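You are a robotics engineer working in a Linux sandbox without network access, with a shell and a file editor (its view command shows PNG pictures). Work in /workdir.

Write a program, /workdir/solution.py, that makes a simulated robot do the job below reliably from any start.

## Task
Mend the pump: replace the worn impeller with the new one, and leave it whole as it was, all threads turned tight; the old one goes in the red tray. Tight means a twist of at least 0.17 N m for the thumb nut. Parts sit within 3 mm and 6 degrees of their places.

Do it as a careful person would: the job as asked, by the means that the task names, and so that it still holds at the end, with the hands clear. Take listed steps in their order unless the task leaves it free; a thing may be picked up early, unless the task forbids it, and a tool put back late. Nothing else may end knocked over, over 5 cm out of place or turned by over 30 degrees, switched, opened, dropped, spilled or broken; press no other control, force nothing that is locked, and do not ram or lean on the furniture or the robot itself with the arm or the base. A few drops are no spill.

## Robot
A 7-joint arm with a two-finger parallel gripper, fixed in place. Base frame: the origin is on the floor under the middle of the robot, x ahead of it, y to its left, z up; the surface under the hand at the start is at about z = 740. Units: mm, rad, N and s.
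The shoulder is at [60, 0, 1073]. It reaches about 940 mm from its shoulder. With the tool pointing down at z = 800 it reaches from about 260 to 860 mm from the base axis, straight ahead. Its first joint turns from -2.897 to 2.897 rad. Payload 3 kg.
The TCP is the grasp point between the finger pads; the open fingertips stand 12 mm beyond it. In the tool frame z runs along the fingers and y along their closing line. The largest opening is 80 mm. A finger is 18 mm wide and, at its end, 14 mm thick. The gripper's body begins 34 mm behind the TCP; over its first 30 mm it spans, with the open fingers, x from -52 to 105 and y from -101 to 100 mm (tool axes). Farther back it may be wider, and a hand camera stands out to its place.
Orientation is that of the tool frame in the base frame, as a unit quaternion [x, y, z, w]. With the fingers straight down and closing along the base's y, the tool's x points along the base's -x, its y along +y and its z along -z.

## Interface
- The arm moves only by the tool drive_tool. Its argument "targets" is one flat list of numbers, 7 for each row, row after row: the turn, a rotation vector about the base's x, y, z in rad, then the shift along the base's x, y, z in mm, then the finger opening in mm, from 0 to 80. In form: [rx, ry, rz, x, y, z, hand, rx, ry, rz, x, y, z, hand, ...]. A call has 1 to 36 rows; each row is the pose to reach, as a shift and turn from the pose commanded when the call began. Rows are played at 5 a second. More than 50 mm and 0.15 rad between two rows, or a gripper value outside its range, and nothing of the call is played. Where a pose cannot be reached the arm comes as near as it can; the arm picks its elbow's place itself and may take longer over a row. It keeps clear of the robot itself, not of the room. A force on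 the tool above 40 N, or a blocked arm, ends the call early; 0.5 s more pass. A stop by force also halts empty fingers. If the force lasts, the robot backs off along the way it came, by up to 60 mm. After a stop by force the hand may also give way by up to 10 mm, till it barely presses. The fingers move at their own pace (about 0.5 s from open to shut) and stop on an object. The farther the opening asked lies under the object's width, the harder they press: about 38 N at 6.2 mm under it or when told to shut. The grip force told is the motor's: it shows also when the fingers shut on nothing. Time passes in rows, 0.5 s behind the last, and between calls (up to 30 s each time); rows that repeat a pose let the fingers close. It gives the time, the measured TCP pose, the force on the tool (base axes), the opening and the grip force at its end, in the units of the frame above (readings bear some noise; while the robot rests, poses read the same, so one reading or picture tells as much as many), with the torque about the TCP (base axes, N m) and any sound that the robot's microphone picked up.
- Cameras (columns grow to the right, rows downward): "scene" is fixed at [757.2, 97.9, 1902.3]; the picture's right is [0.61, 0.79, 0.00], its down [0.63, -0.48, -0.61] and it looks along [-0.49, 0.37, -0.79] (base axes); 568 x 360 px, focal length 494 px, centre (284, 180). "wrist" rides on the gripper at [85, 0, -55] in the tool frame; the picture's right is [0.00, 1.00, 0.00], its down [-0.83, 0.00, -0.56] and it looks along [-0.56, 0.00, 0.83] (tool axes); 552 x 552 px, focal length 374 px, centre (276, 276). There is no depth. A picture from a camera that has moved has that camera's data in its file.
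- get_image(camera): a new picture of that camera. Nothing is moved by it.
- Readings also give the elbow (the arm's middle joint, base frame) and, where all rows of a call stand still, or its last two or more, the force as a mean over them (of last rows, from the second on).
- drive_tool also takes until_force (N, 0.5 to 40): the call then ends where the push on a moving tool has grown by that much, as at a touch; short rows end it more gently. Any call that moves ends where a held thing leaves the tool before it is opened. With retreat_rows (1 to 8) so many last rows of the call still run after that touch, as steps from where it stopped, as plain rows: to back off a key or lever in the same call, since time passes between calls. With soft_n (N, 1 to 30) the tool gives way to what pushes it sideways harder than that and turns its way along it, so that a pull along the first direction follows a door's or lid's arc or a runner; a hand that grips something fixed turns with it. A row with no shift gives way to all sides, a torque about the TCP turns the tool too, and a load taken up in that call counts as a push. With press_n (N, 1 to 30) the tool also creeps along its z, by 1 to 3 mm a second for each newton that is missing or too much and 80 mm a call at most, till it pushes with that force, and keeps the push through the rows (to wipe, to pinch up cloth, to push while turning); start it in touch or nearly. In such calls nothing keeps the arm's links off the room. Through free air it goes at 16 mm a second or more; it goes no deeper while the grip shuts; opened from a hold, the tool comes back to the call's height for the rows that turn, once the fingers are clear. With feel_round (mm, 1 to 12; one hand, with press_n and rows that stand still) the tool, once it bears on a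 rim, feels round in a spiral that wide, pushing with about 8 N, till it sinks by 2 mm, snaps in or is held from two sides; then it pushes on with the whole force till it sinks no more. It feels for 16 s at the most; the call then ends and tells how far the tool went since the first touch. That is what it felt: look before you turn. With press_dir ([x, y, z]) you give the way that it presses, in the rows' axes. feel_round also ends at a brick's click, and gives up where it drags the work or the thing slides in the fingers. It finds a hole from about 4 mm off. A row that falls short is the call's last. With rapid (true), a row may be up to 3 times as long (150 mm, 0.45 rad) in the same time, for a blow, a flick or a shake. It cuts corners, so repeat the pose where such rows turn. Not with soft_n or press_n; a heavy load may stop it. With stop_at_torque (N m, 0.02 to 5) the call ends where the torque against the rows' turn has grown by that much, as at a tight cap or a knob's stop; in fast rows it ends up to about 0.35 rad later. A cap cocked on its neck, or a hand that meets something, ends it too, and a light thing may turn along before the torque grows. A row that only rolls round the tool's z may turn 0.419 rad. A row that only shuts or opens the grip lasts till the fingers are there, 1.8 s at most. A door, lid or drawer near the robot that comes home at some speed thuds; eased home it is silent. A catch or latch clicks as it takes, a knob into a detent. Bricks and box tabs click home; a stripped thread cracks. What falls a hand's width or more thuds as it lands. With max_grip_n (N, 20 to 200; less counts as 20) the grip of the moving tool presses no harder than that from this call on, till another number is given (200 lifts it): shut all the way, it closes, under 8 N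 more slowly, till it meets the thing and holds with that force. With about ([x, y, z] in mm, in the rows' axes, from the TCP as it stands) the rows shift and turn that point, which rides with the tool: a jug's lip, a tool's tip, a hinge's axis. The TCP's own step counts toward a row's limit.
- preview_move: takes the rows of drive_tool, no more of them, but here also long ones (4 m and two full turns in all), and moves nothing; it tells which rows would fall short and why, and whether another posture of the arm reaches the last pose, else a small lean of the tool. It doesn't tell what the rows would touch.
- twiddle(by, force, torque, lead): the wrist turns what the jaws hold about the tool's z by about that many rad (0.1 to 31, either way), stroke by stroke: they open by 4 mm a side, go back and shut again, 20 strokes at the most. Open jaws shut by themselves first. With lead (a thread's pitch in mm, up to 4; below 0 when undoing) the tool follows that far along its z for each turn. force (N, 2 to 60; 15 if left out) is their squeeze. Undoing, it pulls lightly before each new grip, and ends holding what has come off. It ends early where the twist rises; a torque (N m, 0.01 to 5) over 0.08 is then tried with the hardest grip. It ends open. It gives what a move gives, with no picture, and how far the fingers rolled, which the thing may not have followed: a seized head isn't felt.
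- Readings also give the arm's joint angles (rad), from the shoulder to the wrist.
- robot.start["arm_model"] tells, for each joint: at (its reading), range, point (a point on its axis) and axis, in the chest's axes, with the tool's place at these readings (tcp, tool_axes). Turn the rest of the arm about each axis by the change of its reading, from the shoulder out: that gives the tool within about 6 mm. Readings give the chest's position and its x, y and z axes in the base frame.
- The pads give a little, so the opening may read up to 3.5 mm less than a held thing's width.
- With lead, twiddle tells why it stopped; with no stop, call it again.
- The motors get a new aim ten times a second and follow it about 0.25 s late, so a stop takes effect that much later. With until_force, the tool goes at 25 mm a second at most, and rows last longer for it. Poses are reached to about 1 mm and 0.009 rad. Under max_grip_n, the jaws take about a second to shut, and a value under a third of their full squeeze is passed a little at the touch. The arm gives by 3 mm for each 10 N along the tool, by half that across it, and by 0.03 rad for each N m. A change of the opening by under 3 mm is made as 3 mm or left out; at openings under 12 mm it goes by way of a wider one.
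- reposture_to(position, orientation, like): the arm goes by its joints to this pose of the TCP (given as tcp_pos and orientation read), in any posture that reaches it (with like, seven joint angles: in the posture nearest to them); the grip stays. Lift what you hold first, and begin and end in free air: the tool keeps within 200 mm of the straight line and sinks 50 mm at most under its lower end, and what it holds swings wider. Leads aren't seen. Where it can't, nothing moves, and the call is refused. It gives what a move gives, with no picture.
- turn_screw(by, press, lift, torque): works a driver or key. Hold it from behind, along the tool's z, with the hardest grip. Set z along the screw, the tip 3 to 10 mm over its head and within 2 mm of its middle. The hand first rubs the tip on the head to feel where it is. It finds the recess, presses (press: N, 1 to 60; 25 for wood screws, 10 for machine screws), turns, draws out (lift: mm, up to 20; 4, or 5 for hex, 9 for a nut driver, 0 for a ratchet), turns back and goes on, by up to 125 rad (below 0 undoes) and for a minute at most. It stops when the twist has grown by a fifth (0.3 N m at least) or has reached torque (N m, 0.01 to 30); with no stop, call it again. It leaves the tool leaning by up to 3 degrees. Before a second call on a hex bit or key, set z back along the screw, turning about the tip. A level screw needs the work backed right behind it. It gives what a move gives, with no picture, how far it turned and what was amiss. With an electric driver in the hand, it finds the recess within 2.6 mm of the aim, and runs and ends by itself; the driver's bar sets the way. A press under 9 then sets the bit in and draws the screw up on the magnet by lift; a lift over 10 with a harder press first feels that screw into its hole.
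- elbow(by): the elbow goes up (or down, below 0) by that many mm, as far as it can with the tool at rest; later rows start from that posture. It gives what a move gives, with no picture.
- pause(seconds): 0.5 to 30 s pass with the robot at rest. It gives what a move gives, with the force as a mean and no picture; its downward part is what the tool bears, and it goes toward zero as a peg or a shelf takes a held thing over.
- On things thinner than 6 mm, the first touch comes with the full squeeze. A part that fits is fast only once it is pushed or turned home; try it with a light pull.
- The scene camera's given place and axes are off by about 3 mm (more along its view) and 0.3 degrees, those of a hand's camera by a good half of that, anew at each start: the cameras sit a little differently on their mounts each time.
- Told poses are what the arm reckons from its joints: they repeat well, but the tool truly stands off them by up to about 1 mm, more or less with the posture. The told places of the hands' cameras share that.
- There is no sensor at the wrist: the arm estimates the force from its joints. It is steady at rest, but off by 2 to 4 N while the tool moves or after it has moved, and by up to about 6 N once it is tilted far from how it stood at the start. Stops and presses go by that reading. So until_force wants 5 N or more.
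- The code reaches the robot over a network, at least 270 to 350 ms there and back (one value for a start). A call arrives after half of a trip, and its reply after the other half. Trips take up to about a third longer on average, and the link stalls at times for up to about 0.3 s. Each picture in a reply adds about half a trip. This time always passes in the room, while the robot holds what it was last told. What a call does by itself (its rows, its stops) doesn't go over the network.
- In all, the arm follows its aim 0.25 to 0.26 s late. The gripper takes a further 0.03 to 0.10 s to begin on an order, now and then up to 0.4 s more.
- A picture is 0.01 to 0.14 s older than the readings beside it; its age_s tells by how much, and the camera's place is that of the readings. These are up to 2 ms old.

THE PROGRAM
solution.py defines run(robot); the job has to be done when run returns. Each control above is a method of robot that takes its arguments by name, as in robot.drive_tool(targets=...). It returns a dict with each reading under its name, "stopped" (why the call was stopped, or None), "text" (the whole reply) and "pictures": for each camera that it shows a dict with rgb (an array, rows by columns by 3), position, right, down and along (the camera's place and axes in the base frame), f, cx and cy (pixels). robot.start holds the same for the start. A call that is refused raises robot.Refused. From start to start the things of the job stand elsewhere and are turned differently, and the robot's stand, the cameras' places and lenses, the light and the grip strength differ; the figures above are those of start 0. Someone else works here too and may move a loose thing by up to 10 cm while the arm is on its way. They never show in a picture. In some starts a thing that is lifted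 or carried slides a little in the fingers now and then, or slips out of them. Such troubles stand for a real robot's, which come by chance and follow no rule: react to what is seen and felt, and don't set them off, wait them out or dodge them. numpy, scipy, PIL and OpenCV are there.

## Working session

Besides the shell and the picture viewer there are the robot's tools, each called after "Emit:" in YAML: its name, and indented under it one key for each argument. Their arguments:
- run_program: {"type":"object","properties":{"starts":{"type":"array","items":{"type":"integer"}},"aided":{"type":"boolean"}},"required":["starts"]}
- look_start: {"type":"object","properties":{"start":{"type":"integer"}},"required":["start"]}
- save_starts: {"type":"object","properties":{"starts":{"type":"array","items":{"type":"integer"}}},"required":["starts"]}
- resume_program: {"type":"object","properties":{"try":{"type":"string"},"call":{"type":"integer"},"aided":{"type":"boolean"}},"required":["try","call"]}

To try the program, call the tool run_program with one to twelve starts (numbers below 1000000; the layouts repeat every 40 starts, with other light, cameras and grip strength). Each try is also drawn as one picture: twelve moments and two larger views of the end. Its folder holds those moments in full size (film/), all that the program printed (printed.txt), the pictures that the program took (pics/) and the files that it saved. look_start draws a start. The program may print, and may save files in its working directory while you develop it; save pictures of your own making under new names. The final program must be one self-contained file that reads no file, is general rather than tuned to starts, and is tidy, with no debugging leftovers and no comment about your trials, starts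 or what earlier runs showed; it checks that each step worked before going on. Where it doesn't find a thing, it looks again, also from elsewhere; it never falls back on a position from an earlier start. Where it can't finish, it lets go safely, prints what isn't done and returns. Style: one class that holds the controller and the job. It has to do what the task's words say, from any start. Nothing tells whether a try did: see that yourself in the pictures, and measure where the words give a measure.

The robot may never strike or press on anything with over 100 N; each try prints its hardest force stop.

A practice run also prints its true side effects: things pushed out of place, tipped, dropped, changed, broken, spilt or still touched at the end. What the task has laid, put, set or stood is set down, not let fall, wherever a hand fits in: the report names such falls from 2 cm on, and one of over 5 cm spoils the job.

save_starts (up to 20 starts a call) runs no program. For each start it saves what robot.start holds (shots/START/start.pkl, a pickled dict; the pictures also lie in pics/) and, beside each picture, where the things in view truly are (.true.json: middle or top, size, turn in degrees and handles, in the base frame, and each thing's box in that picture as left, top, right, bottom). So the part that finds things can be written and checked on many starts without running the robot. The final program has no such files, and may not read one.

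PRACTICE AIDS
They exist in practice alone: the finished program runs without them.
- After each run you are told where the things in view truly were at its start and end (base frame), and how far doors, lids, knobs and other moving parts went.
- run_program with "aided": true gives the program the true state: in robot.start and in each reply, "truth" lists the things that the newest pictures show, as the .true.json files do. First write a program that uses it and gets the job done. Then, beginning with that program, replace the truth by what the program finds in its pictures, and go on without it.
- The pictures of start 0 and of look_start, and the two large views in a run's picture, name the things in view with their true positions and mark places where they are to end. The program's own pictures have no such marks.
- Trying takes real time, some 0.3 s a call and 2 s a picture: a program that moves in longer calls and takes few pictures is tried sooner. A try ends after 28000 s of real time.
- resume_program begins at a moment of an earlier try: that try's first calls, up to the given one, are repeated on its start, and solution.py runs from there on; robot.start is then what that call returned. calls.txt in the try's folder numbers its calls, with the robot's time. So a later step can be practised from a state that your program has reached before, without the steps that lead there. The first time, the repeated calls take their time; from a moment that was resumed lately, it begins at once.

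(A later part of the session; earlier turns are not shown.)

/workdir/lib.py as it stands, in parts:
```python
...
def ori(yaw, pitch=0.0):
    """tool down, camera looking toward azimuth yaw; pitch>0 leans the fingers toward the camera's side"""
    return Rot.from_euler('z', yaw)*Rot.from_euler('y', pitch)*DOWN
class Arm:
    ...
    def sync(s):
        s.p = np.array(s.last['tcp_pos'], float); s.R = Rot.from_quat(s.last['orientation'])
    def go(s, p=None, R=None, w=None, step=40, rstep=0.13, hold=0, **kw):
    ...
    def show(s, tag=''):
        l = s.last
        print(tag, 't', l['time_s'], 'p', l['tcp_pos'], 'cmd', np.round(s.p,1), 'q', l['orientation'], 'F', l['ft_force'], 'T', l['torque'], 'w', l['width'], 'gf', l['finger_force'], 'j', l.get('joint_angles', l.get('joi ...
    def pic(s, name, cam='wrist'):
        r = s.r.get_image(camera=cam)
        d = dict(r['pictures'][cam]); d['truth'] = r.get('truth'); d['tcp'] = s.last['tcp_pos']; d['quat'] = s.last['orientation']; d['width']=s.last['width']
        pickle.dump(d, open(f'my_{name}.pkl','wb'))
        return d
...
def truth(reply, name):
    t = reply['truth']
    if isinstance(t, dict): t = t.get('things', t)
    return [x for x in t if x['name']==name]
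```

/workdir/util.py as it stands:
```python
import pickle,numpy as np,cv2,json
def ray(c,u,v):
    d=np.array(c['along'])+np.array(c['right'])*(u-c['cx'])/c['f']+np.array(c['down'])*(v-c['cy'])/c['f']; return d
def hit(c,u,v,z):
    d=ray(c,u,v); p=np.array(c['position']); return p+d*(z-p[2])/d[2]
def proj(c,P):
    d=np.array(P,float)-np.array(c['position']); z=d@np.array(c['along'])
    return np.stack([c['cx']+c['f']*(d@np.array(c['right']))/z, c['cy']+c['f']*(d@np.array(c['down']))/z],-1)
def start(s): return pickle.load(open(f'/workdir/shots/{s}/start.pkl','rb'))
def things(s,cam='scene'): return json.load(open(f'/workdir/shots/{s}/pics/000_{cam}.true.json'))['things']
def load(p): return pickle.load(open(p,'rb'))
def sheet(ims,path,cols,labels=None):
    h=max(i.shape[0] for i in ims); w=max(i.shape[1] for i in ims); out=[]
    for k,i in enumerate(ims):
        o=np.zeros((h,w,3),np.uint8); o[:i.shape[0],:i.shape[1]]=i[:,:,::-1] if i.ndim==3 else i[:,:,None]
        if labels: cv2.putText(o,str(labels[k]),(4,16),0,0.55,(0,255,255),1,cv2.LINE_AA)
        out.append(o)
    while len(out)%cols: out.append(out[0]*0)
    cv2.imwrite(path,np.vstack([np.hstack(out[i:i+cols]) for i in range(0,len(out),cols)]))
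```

View /workdir/tmp/a.png

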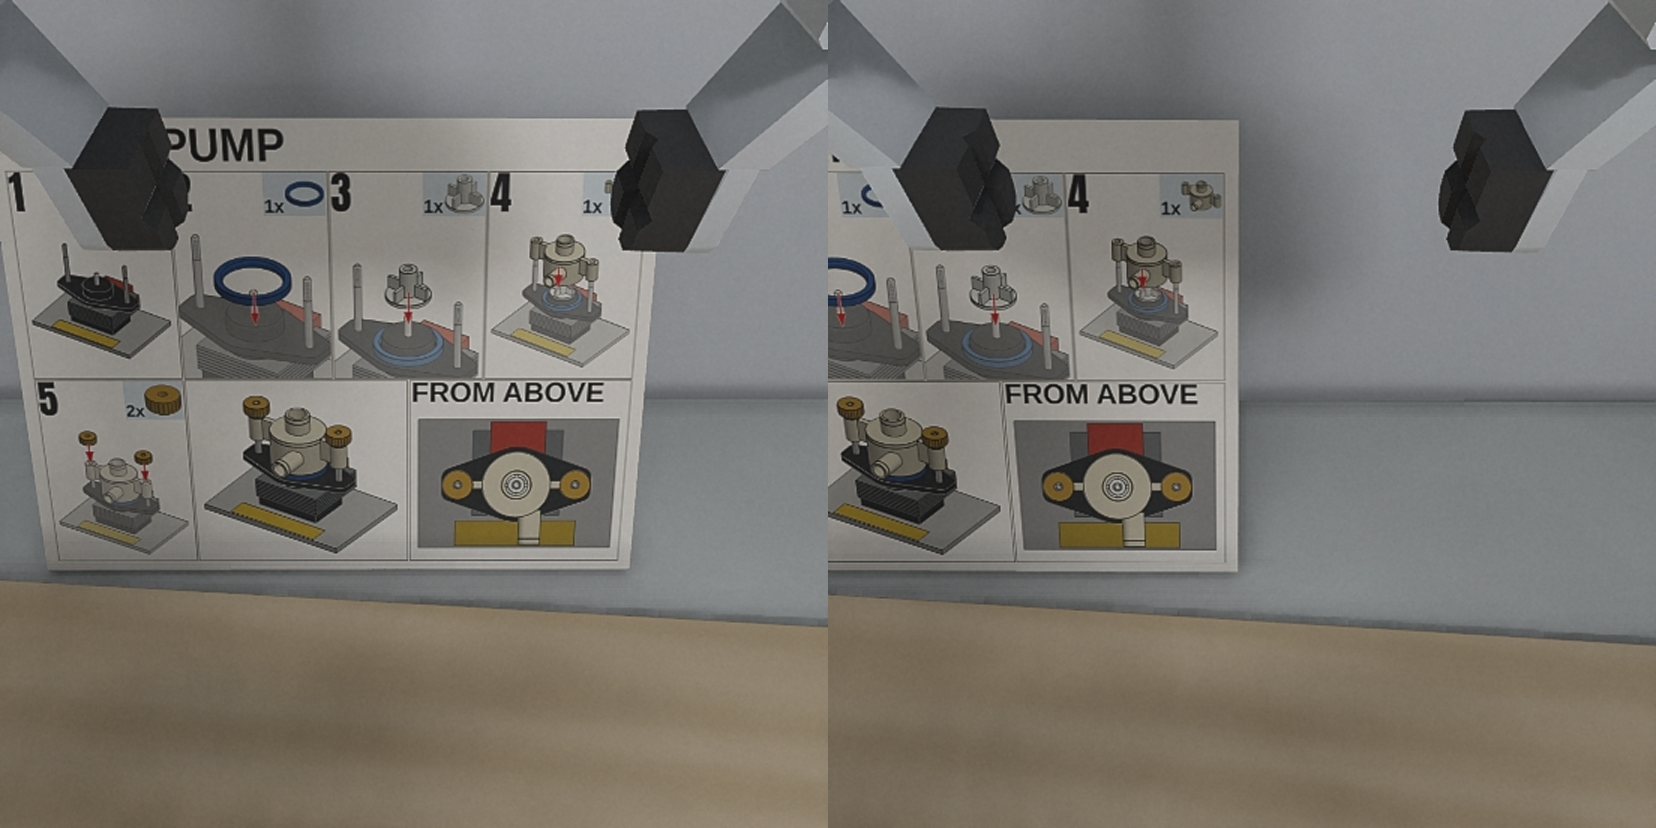

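View /workdir/tmp/b.png

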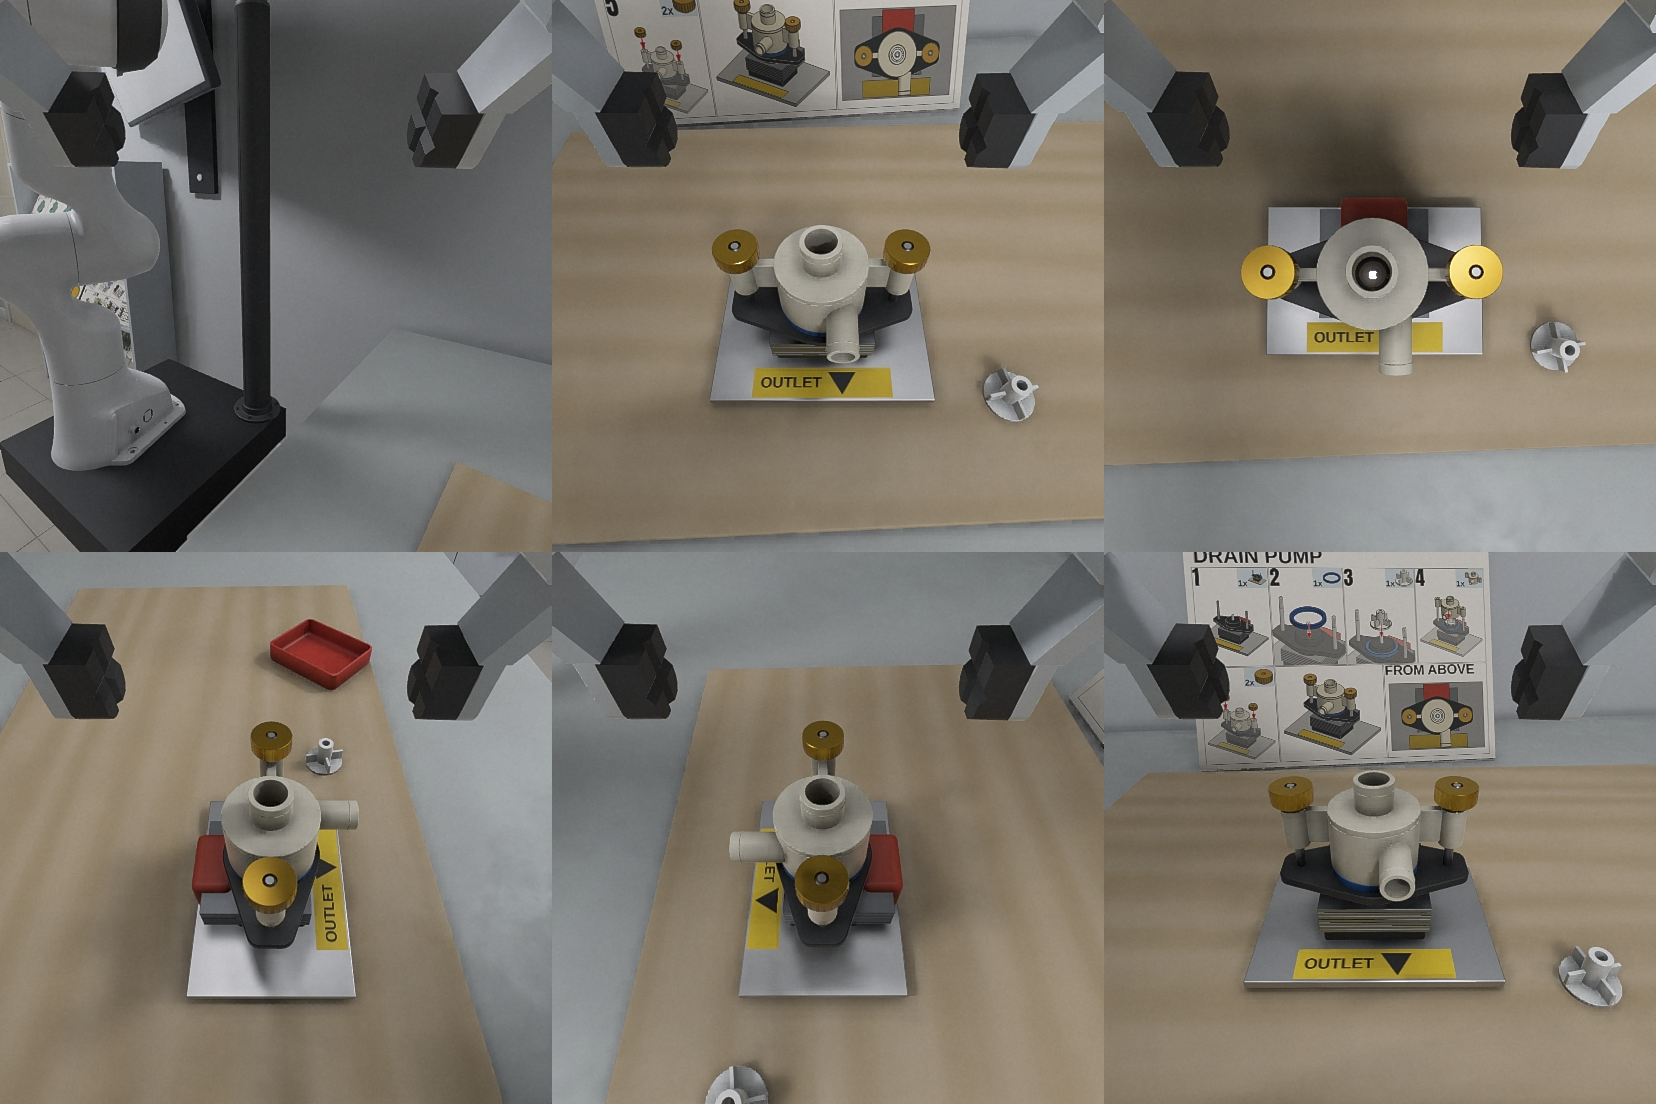

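View /workdir/tmp/c.png

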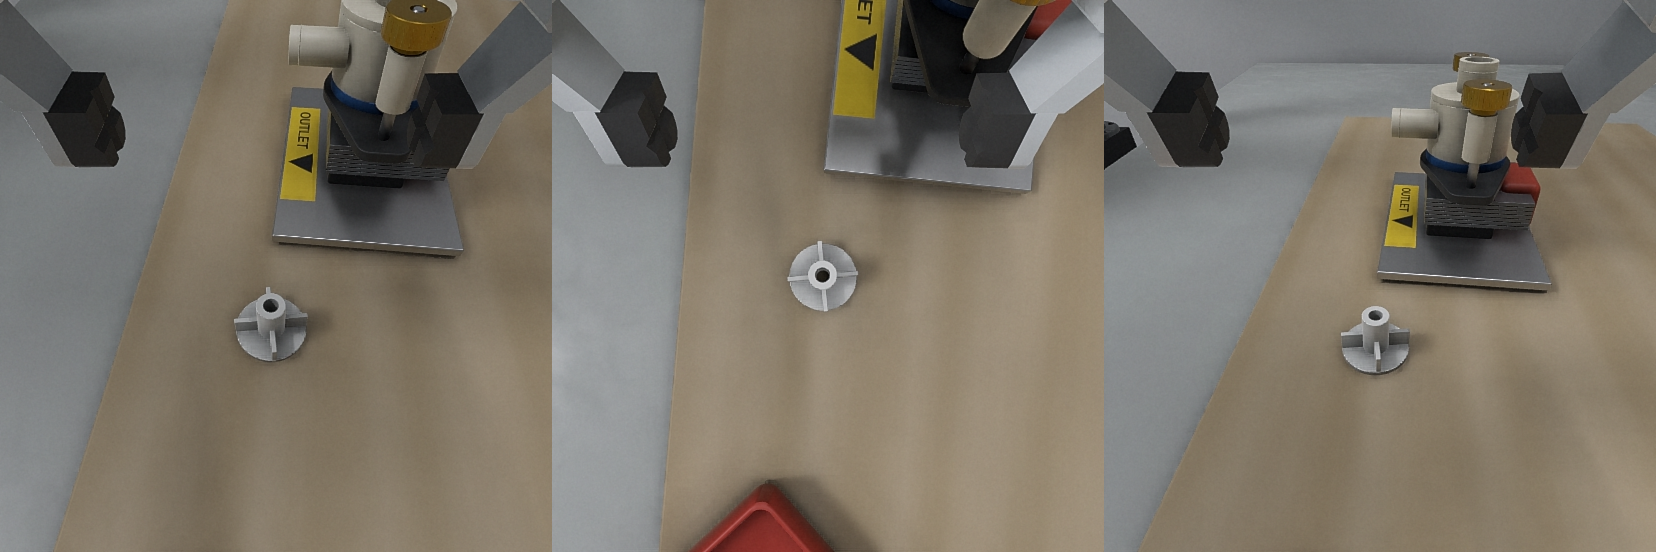

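```bash
cd /workdir; python3 -c "
from util import *
R='runs/005_start8/'
L=lambda n: load(R+f'my_{n}.pkl')['rgb'][::-1,::-1]
def crop(n,u,v,r,s=480): return cv2.resize(np.ascontiguousarray(L(n)[max(v-r,0):v+r,u-r:u+r]),(s,s),interpolation=cv2.INTER_CUBIC)
sheet([crop('imp1',270,276,40),crop('imp0',271,325,45),crop('pump1',268,273,30),crop('sheet0',272,195,45),crop('sheet0',344,323,30),crop('mast',255,60,60),crop('pump1',163,272,35),crop('pump4',187,245,45),crop('sheet0',62,190,45)],'tmp/a.png',3)
c=load(R+'my_mast.pkl')
b=hit(c,551-257,551-408,745); print(b)
for z in (1200,1250,1300,1350,1400): print(z,551-proj(c,[b[0],b[1],z]))
"
```

```text
[-163.80776289  166.88363775  745.        ]
1200 [253.23314211 163.38667781]
1250 [252.72313327 130.37963335]
1300 [252.18958329  95.84903939]
1350 [251.63082373  59.68691715]
1400 [251.04502466  21.77483725]
```

View /workdir/tmp/a.png

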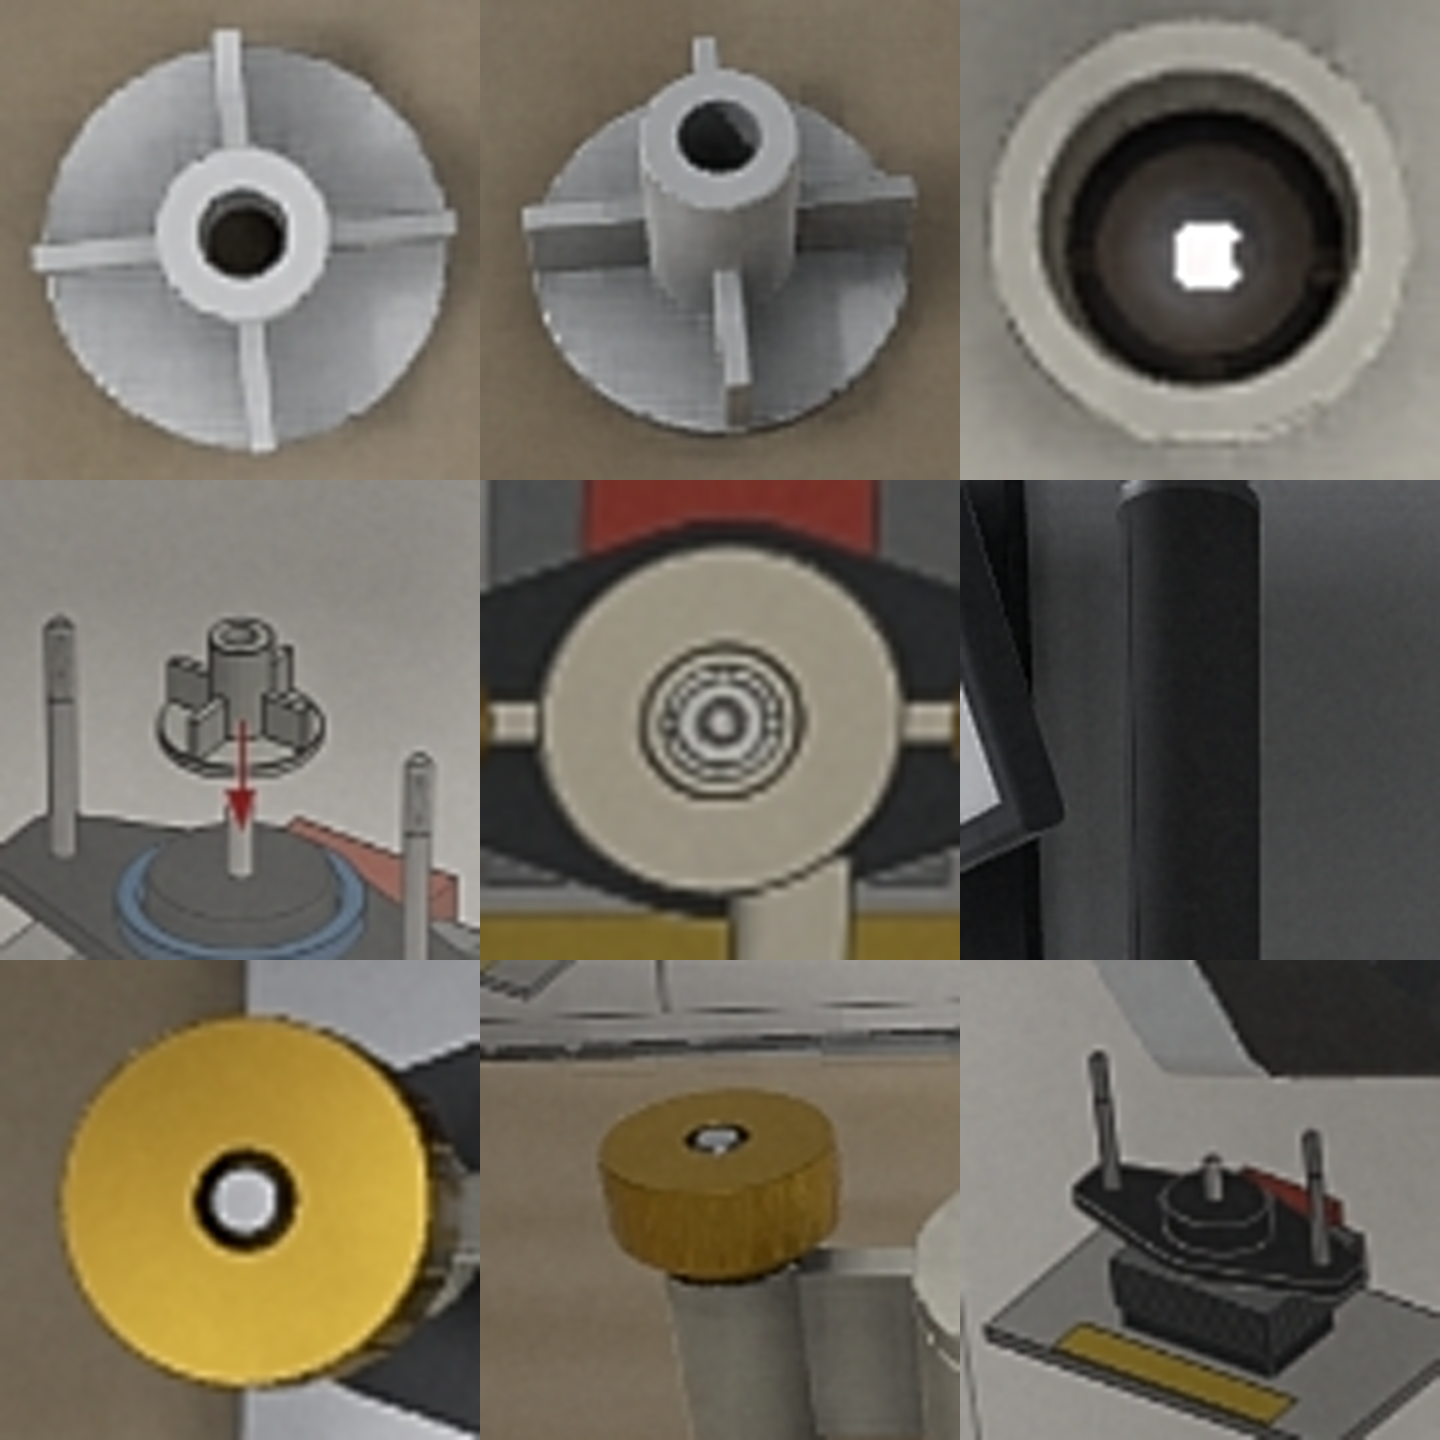

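```bash
cd /workdir; python3 -c "
from util import *
ims=[];lab=[]
for s,cam in [(0,'scene'),(1,'scene'),(3,'scene'),(15,'scene'),(20,'scene'),(24,'scene'),(26,'scene'),(29,'scene'),(39,'scene'),(16,'scene'),(0,'wrist'),(3,'wrist'),(15,'wrist'),(22,'wrist'),(1,'wrist')]:
    c=start(s)['pictures'][cam]; im=cv2.resize(c['rgb'][:300,:200],None,fx=1.6,fy=1.6)
    im=(255*(im/255.)**0.5).astype(np.uint8)
    for z in range(750,1500,100):
        t=np.linspace(0,6.3,30); P=np.c_[-165+25*np.cos(t),170+25*np.sin(t),z+0*t]
        if ((P-c['position'])@c['along']).min()>20: cv2.polylines(im,[np.int32(proj(c,P)*1.6)],True,(255,0,0),1)
    ims.append(im);lab.append(s)
sheet(ims,'tmp/a.png',5,lab)
"
```

```text
(no output)
```

View /workdir/tmp/a.png

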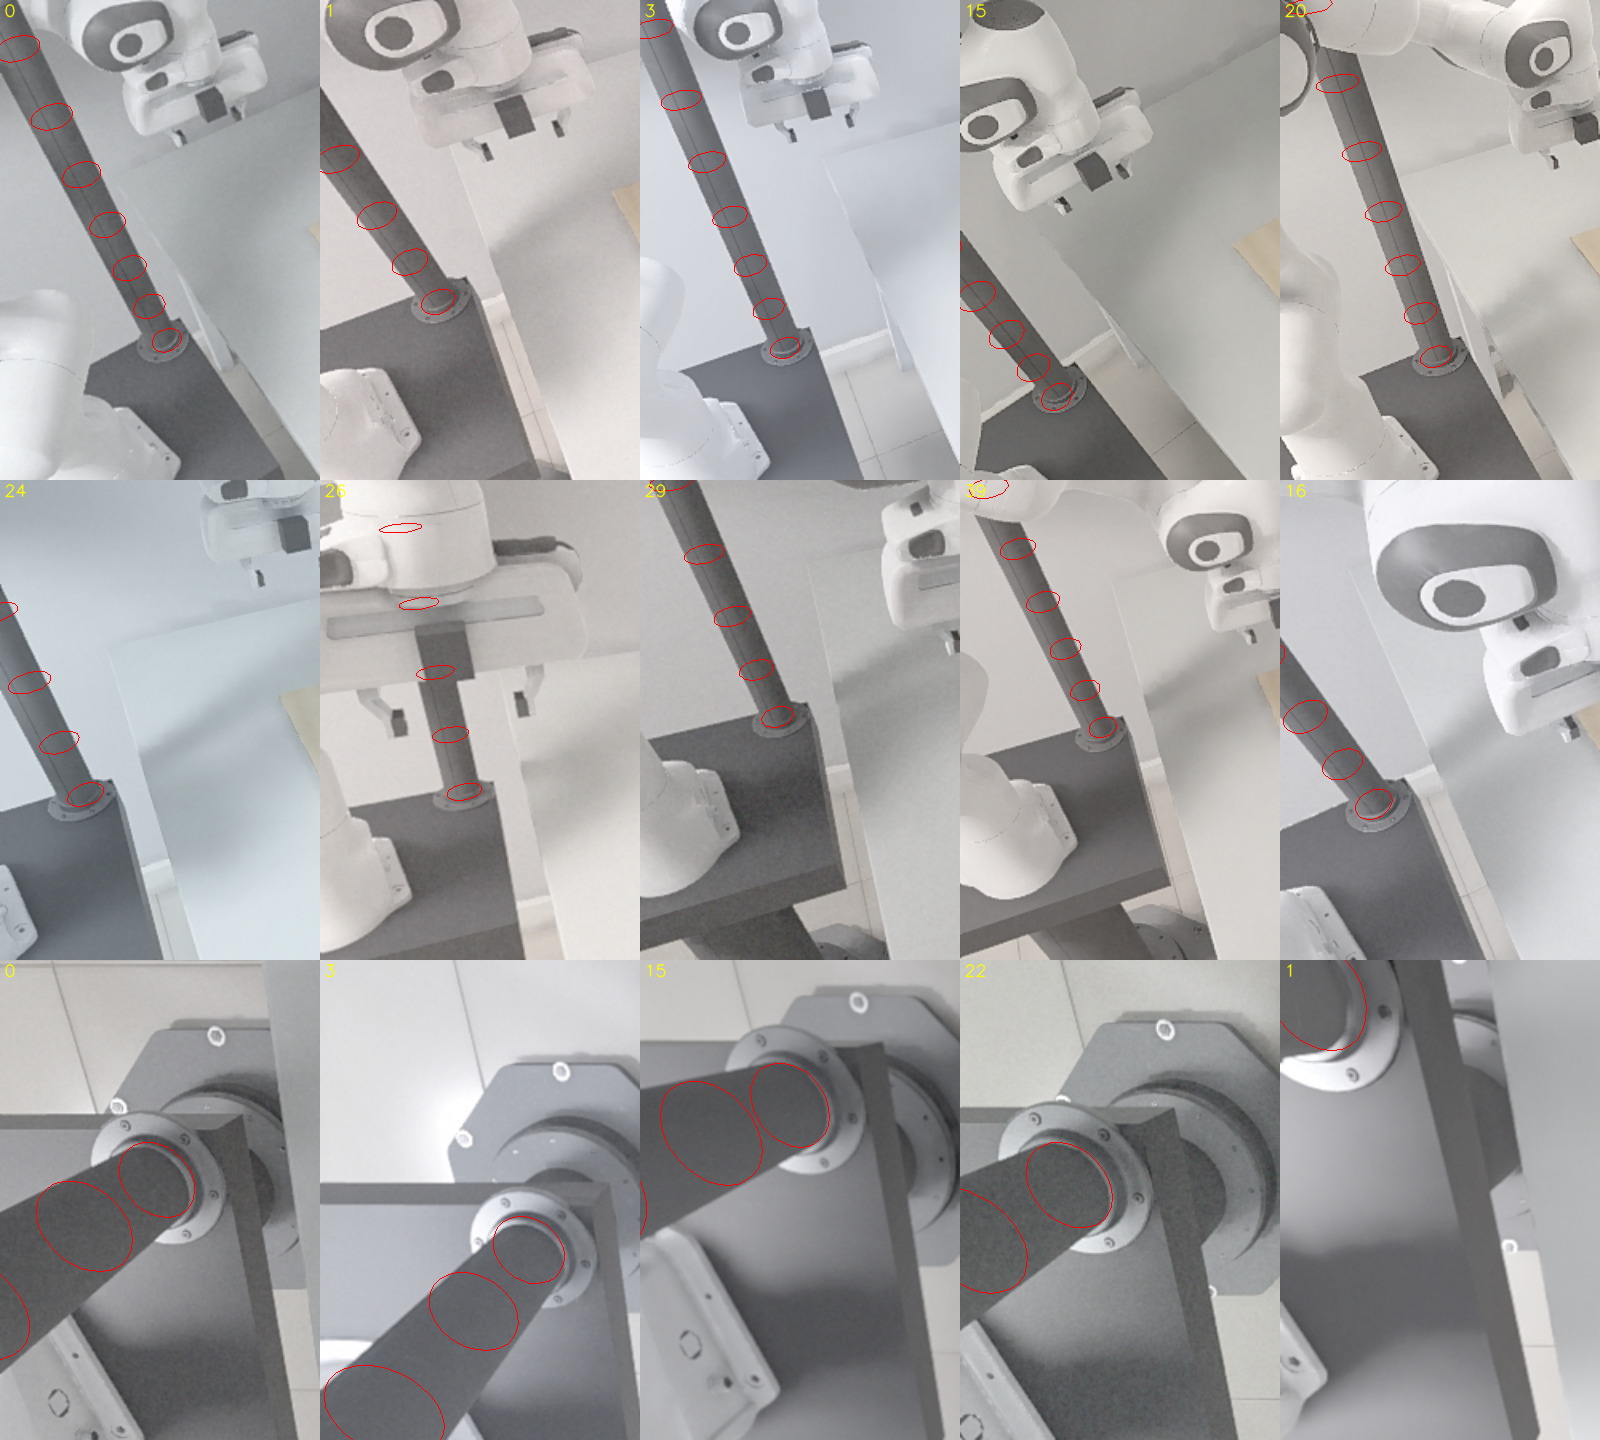

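```bash
cd /workdir; cat > e2.py <<'EOF'
def run(robot):
    a = Arm(robot)
    m = truth(robot.start,'pump motor')[0]; c = np.array(m['centre']); py = math.radians(m['yaw'])
    ax = np.array([math.cos(py), math.sin(py), 0])
    n = c+48*ax
    a.go([n[0],n[1],950], ori(py+math.pi), 50); a.show()
    a.go([n[0],n[1],900], hold=2); a.show(); a.pic('n900')
    a.go([n[0],n[1],866], w=40, step=10, hold=2); a.show(); a.pic('n866')
    a.go(w=22, hold=3, max_grip_n=20); a.show(); a.pic('ngrip')
    for i in range(3):
        a.last = robot.twiddle(by=-12.0, lead=-1.0, torque=0.6); print(a.last['text']); print([t for t in a.last.get('truth',[]) if 'nut' in t['name']]); a.sync(); a.pic(f'tw{i}')
        if a.last['finger_force']>3: break
EOF
cat lib.py e2.py > solution.py
```

```text
(no output)
```

Emit:
run_program:
  starts: [8]
  aided: true

```text
start 8: the program ran to its end; ended at 189 s after 13 calls; force stops 0; side effects: none; picture: runs/006_start8/film.png
truly, at the start (base frame, mm): pump motor middle [73.0, 626.0, 806.0], turned -6.0 degrees; pump seal middle [73.0, 626.0, 808.0], turned -6.0 degrees; new impeller middle [203.0, 563.0, 761.0], turned -175.0 degrees; pump housing middle [72.0, 614.0, 839.0], turned -6.0 degrees; thumb nut middle [25.0, 631.0, 856.0], turned -6.0 degrees; thumb nut middle [121.0, 621.0, 856.0], turned -6.0 degrees; red tray top [371.0, 540.0, 753.0], turned 133.0 degrees; tray middle [371.0, 540.0, 760.0], turned -137.0 degrees; drain pump board middle [182.0, 693.0, 744.0], turned -4.0 degrees
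truly, at the end (base frame, mm): pump motor middle [73.0, 625.0, 806.0], turned -6.0 degrees; pump seal middle [73.0, 625.0, 808.0], turned -6.0 degrees; new impeller middle [203.0, 563.0, 761.0], turned -175.0 degrees; pump housing middle [72.0, 613.0, 839.0], turned -6.0 degrees; thumb nut middle [25.0, 630.0, 856.0], turned -6.0 degrees; thumb nut middle [121.0, 620.0, 862.0], turned -117.0 degrees; red tray top [371.0, 540.0, 753.0], turned 133.0 degrees; drain pump board middle [182.0, 693.0, 744.0], turned -4.0 degrees; tray middle [371.0, 540.0, 760.0], turned -137.0 degrees; drain pump leaflet middle [70.0, 1027.0, 873.0], turned 0.0 degrees
21.  866. ] q [0.999, -0.052, 0.002, 0.001] F [-0.8, -0.1, -0.2] T [-0.17, 0.11, -0.1] w 40.0 gf 0.0 j [1.323, 0.506, 0.157, 1.932, -0.122, 0.714, -1.482]
 t 12.5 p [120.9, 620.9, 865.7] cmd [120.7 621.  866. ] q [0.999, -0.052, 0.002, 0.001] F [-0.7, 0.7, -0.3] T [-0.07, 0.13, -0.14] w 24.4 gf 16.7 j [1.323, 0.506, 0.157, 1.932, -0.122, 0.714, -1.482]
time_s: 75.3
tcp_pos: [120.5, 620.5, 869.1]
orientation: [0.948, -0.317, -0.002, 0.002]
ft_force: [0.2, -0.2, 0.4]
mean force: [0.29, -0.17, 0.39]
torque: [0.05, 0.03, -0.36]
width: 38.9
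finger_force: 0.1
joint angles: [1.035, 0.548, 0.463, 1.923, -0.34, 0.752, -0.805]
elbow: [144.2, 215.0, 1304.0]
chest position: [-0.1, 0.1, 1073.2]
chest axes: [[1.0, 0.0, 0.0], [0.0, 1.0, 0.0], [0.0, 0.0, 1.0]]
fingers rolled: -12.008
strokes: 6
[{'name': 'thumb nut', 'centre': [25.0, 631.0, 856.0], 'size': [25.0, 25.0, 14.0], 'yaw': -6.0, 'tilt': 0, 'foot_top_z': [849.0, 863.0]}, {'name': 'thumb nut', 'centre': [121.0, 621.0, 858.0], 'size': [25.0, 25.0, 14.0], 'yaw': -52.0, 'tilt': 0, 'foot_top_z': [851.0, 865.0]}]
time_s: 127.5
tcp_pos: [120.1, 621.0, 871.7]
orientation: [0.567, 0.824, -0.001, 0.003]
ft_force: [-1.0, -0.6, -0.7]
mean force: [-0.85, -0.76, -0.68]
torque: [0.08, 0.12, -0.35]
width: 37.8
finger_force: 0.0
joint angles: [0.602, 0.794, 0.979, 1.878, -0.827, 0.942, -3.098]
elbow: [234.0, 202.0, 1261.1]
chest position: [-0.1, 0.1, 1073.2]
chest axes: [[1.0, 0.0, 0.0], [0.0, 1.0, 0.0], [0.0, 0.0, 1.0]]
fingers rolled: -12.008
strokes: 5
[{'name': 'thumb nut', 'centre': [25.0, 631.0, 856.0], 'size': [25.0, 25.0, 14.0], 'yaw': -6.0, 'tilt': 0, 'foot_top_z': [849.0, 863.0]}, {'name': 'thumb nut', 'centre': [121.0, 621.0, 860.0], 'size': [25.0, 25.0, 14.0], 'yaw': -85.0, 'tilt': 0, 'foot_top_z': [853.0, 867.0]}]
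time_s: 188.4
tcp_pos: [120.1, 620.6, 875.0]
orientation: [0.775, 0.632, 0.0, 0.006]
ft_force: [-1.4, -1.8, -0.5]
mean force: [-1.33, -1.65, -0.32]
torque: [0.07, -0.04, -0.21]
width: 37.6
finger_force: 0.0
joint angles: [0.642, 0.747, 0.927, 1.883, -0.761, 0.922, -2.566]
elbow: [221.0, 203.0, 1271.0]
chest position: [-0.1, 0.1, 1073.2]
chest axes: [[1.0, 0.0, 0.0], [0.0, 1.0, 0.0], [0.0, 0.0, 1.0]]
fingers rolled: -12.008
strokes: 5
[{'name': 'thumb nut', 'centre': [25.0, 630.0, 856.0], 'size': [25.0, 25.0, 14.0], 'yaw': -6.0, 'tilt': 0, 'foot_top_z': [849.0, 863.0]}, {'name': 'thumb nut', 'centre': [121.0, 620.0, 862.0], 'size': [25.0, 25.0, 14.0], 'yaw': -117.0, 'tilt': 0, 'foot_top_z': [855.0, 869.0]}]
```

```bash
cd /workdir; python3 -c "
from util import *
R='runs/006_start8/'
L=lambda n: load(R+f'my_{n}.pkl')['rgb'][::-1,::-1]
sheet([L(n) for n in ['n900','n866','ngrip','tw0','tw1','tw2']],'tmp/b.png',3)
"; head -5 runs/006_start8/printed.txt
```

```text
 t 5.5 p [120.7, 620.7, 950.1] cmd [120.7 621.  950. ] q [0.999, -0.05, 0.002, 0.002] F [0.1, -1.0, -0.2] T [0.13, 0.04, 0.0] w 49.9 gf 0.1 j [1.293, 0.367, 0.195, 1.904, -0.096, 0.883, -1.503]
 t 7.3 p [120.4, 621.2, 900.0] cmd [120.7 621.  900. ] q [0.999, -0.052, 0.002, 0.001] F [-1.2, 0.0, 0.6] T [-0.06, 0.0, -0.13] w 49.9 gf 0.0 j [1.293, 0.447, 0.194, 1.927, -0.122, 0.78, -1.482]
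 t 9.8 p [120.9, 620.8, 865.6] cmd [120.7 621.  866. ] q [0.999, -0.052, 0.002, 0.001] F [-0.8, -0.1, -0.2] T [-0.17, 0.11, -0.1] w 40.0 gf 0.0 j [1.323, 0.506, 0.157, 1.932, -0.122, 0.714, -1.482]
 t 12.5 p [120.9, 620.9, 865.7] cmd [120.7 621.  866. ] q [0.999, -0.052, 0.002, 0.001] F [-0.7, 0.7, -0.3] T [-0.07, 0.13, -0.14] w 24.4 gf 16.7 j [1.323, 0.506, 0.157, 1.932, -0.122, 0.714, -1.482]
time_s: 75.3
```

View /workdir/tmp/b.png

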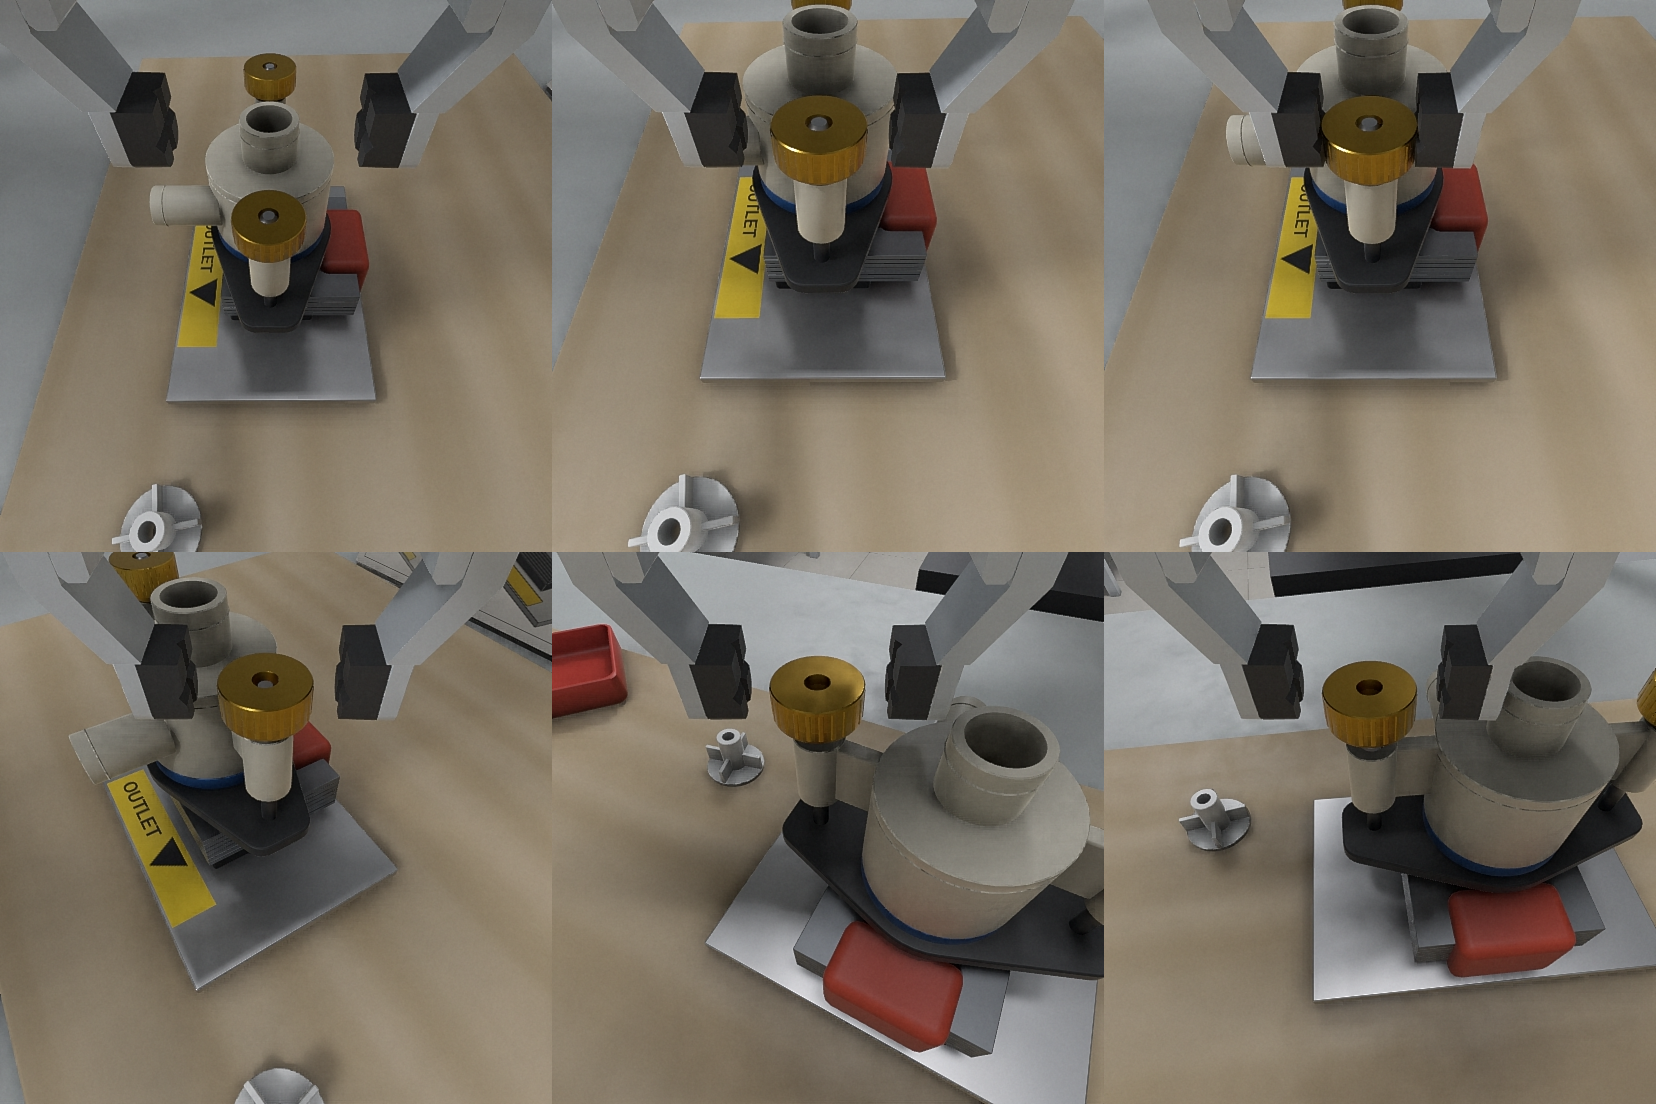

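```bash
cd /workdir; cat runs/006_start8/calls.txt; ls -l --time-style=full-iso runs/006_start8 runs/006_start8/pics | head -30; cat > e3.py <<'EOF'
def run(robot):
    a = Arm(robot); a.w = 38
    for i in range(5):
        a.last = robot.twiddle(by=-6.0, lead=-1.0, torque=0.6); print(a.last['text']); print([t for t in a.last.get('truth',[]) if 'nut' in t['name']]); a.sync(); a.pic(f'tw{i}')
        if a.last['finger_force']>3: break
EOF
cat lib.py e3.py > solution.py
```

```text
1 5.5 s drive_tool
2 7.3 s drive_tool
3 7.6 s get_image
4 9.8 s drive_tool
5 10.2 s get_image
6 12.5 s drive_tool
7 12.9 s get_image
8 75.3 s twiddle
9 75.6 s get_image
10 127.5 s twiddle
11 127.9 s get_image
12 188.4 s twiddle
13 188.8 s get_image
runs/006_start8:
total 6492
-rw-r--r-- 1 agent agent     249 1970-01-01 00:00:00.000000000 +0000 calls.txt
drwxr-xr-x 2 agent agent    4096 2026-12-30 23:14:06.857335695 +0000 film
-rw-r--r-- 1 agent agent 1119436 1970-01-01 00:00:00.000000000 +0000 film.png
-rw-r--r-- 1 agent agent  915996 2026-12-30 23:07:22.543453505 +0000 my_n866.pkl
-rw-r--r-- 1 agent agent  915996 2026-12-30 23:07:20.568307342 +0000 my_n900.pkl
-rw-r--r-- 1 agent agent  915996 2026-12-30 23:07:30.230960743 +0000 my_ngrip.pkl
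-rw-r--r-- 1 agent agent  915996 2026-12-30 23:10:25.462794009 +0000 my_tw0.pkl
-rw-r--r-- 1 agent agent  915996 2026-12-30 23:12:05.281860615 +0000 my_tw1.pkl
-rw-r--r-- 1 agent agent  915996 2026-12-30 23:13:52.399034861 +0000 my_tw2.pkl
drwxr-xr-x 2 agent agent    4096 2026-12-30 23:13:52.382875649 +0000 pics
-rw-r--r-- 1 agent agent    2932 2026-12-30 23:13:51.767690809 +0000 printed.txt
-rw-r--r-- 1 agent agent    3188 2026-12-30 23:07:14.414170580 +0000 solution.py

runs/006_start8/pics:
total 2916
-rw-r--r-- 1 agent agent    197 1970-01-01 00:00:00.000000000 +0000 000_scene.json
-rw-r--r-- 1 agent agent 301742 1970-01-01 00:00:00.000000000 +0000 000_scene.png
-rw-r--r-- 1 agent agent    195 1970-01-01 00:00:00.000000000 +0000 000_wrist.json
-rw-r--r-- 1 agent agent 363317 1970-01-01 00:00:00.000000000 +0000 000_wrist.png
-rw-r--r-- 1 agent agent    195 1970-01-01 00:00:00.000000000 +0000 004_wrist.json
-rw-r--r-- 1 agent agent 370588 1970-01-01 00:00:00.000000000 +0000 004_wrist.png
-rw-r--r-- 1 agent agent    197 1970-01-01 00:00:00.000000000 +0000 006_wrist.json
-rw-r--r-- 1 agent agent 373219 1970-01-01 00:00:00.000000000 +0000 006_wrist.png
-rw-r--r-- 1 agent agent    198 1970-01-01 00:00:00.000000000 +0000 009_wrist.json
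-rw-r--r-- 1 agent agent 372188 1970-01-01 00:00:00.000000000 +0000 009_wrist.png
-rw-r--r-- 1 agent agent    198 1970-01-01 00:00:00.000000000 +0000 012_wrist.json
-rw-r--r-- 1 agent agent 387338 1970-01-01 00:00:00.000000000 +0000 012_wrist.png
-rw-r--r-- 1 agent agent    195 1970-01-01 00:00:00.000000000 +0000 015_wrist.json
```

Emit:
resume_program:
  try: "runs/006_start8"
  call: 13
  aided: true

```text
start 8: the program ran to its end; ended at 208 s after 2 calls; force stops 0; side effects: dp nut1 is still touched; picture: runs/007_start8/film.png
truly, at the start (base frame, mm): pump motor middle [73.0, 626.0, 806.0], turned -6.0 degrees; pump seal middle [73.0, 626.0, 808.0], turned -6.0 degrees; new impeller middle [203.0, 563.0, 761.0], turned -175.0 degrees; pump housing middle [72.0, 614.0, 839.0], turned -6.0 degrees; thumb nut middle [25.0, 631.0, 856.0], turned -6.0 degrees; thumb nut middle [121.0, 621.0, 856.0], turned -6.0 degrees; red tray top [371.0, 540.0, 753.0], turned 133.0 degrees; tray middle [371.0, 540.0, 760.0], turned -137.0 degrees; drain pump board middle [182.0, 693.0, 744.0], turned -4.0 degrees
truly, at the end (base frame, mm): pump motor middle [73.0, 625.0, 806.0], turned -6.0 degrees; pump seal middle [73.0, 625.0, 808.0], turned -6.0 degrees; new impeller middle [203.0, 563.0, 761.0], turned -175.0 degrees; pump housing middle [72.0, 613.0, 839.0], turned -6.0 degrees; thumb nut middle [25.0, 630.0, 856.0], turned -6.0 degrees; thumb nut middle [121.0, 620.0, 866.0], turned 113.0 degrees; red tray top [371.0, 540.0, 753.0], turned 133.0 degrees; drain pump board middle [182.0, 693.0, 744.0], turned -4.0 degrees; tray middle [371.0, 540.0, 760.0], turned -137.0 degrees; drain pump leaflet middle [70.0, 1027.0, 873.0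], turned 0.0 degrees
time_s: 207.3
tcp_pos: [120.6, 620.3, 880.1]
orientation: [0.434, 0.901, -0.004, 0.005]
ft_force: [-0.3, -0.6, -0.8]
torque: [-0.1, -0.07, -0.38]
width: 23.6
finger_force: 16.2
joint angles: [0.552, 0.836, 1.054, 1.868, -0.88, 1.004, -3.382]
elbow: [246.1, 198.0, 1253.8]
chest position: [-0.1, 0.1, 1073.2]
chest axes: [[1.0, 0.0, 0.0], [0.0, 1.0, 0.0], [0.0, 0.0, 1.0]]
fingers rolled: -4.014
strokes: 2
stopped: it has come off its thread and is still held
[{'name': 'thumb nut', 'centre': [25.0, 630.0, 856.0], 'size': [25.0, 25.0, 14.0], 'yaw': -6.0, 'tilt': 0, 'foot_top_z': [849.0, 863.0]}, {'name': 'thumb nut', 'centre': [121.0, 620.0, 866.0], 'size': [25.0, 25.0, 14.0], 'yaw': 113.0, 'tilt': 1, 'foot_top_z': [859.0, 874.0]}]
```

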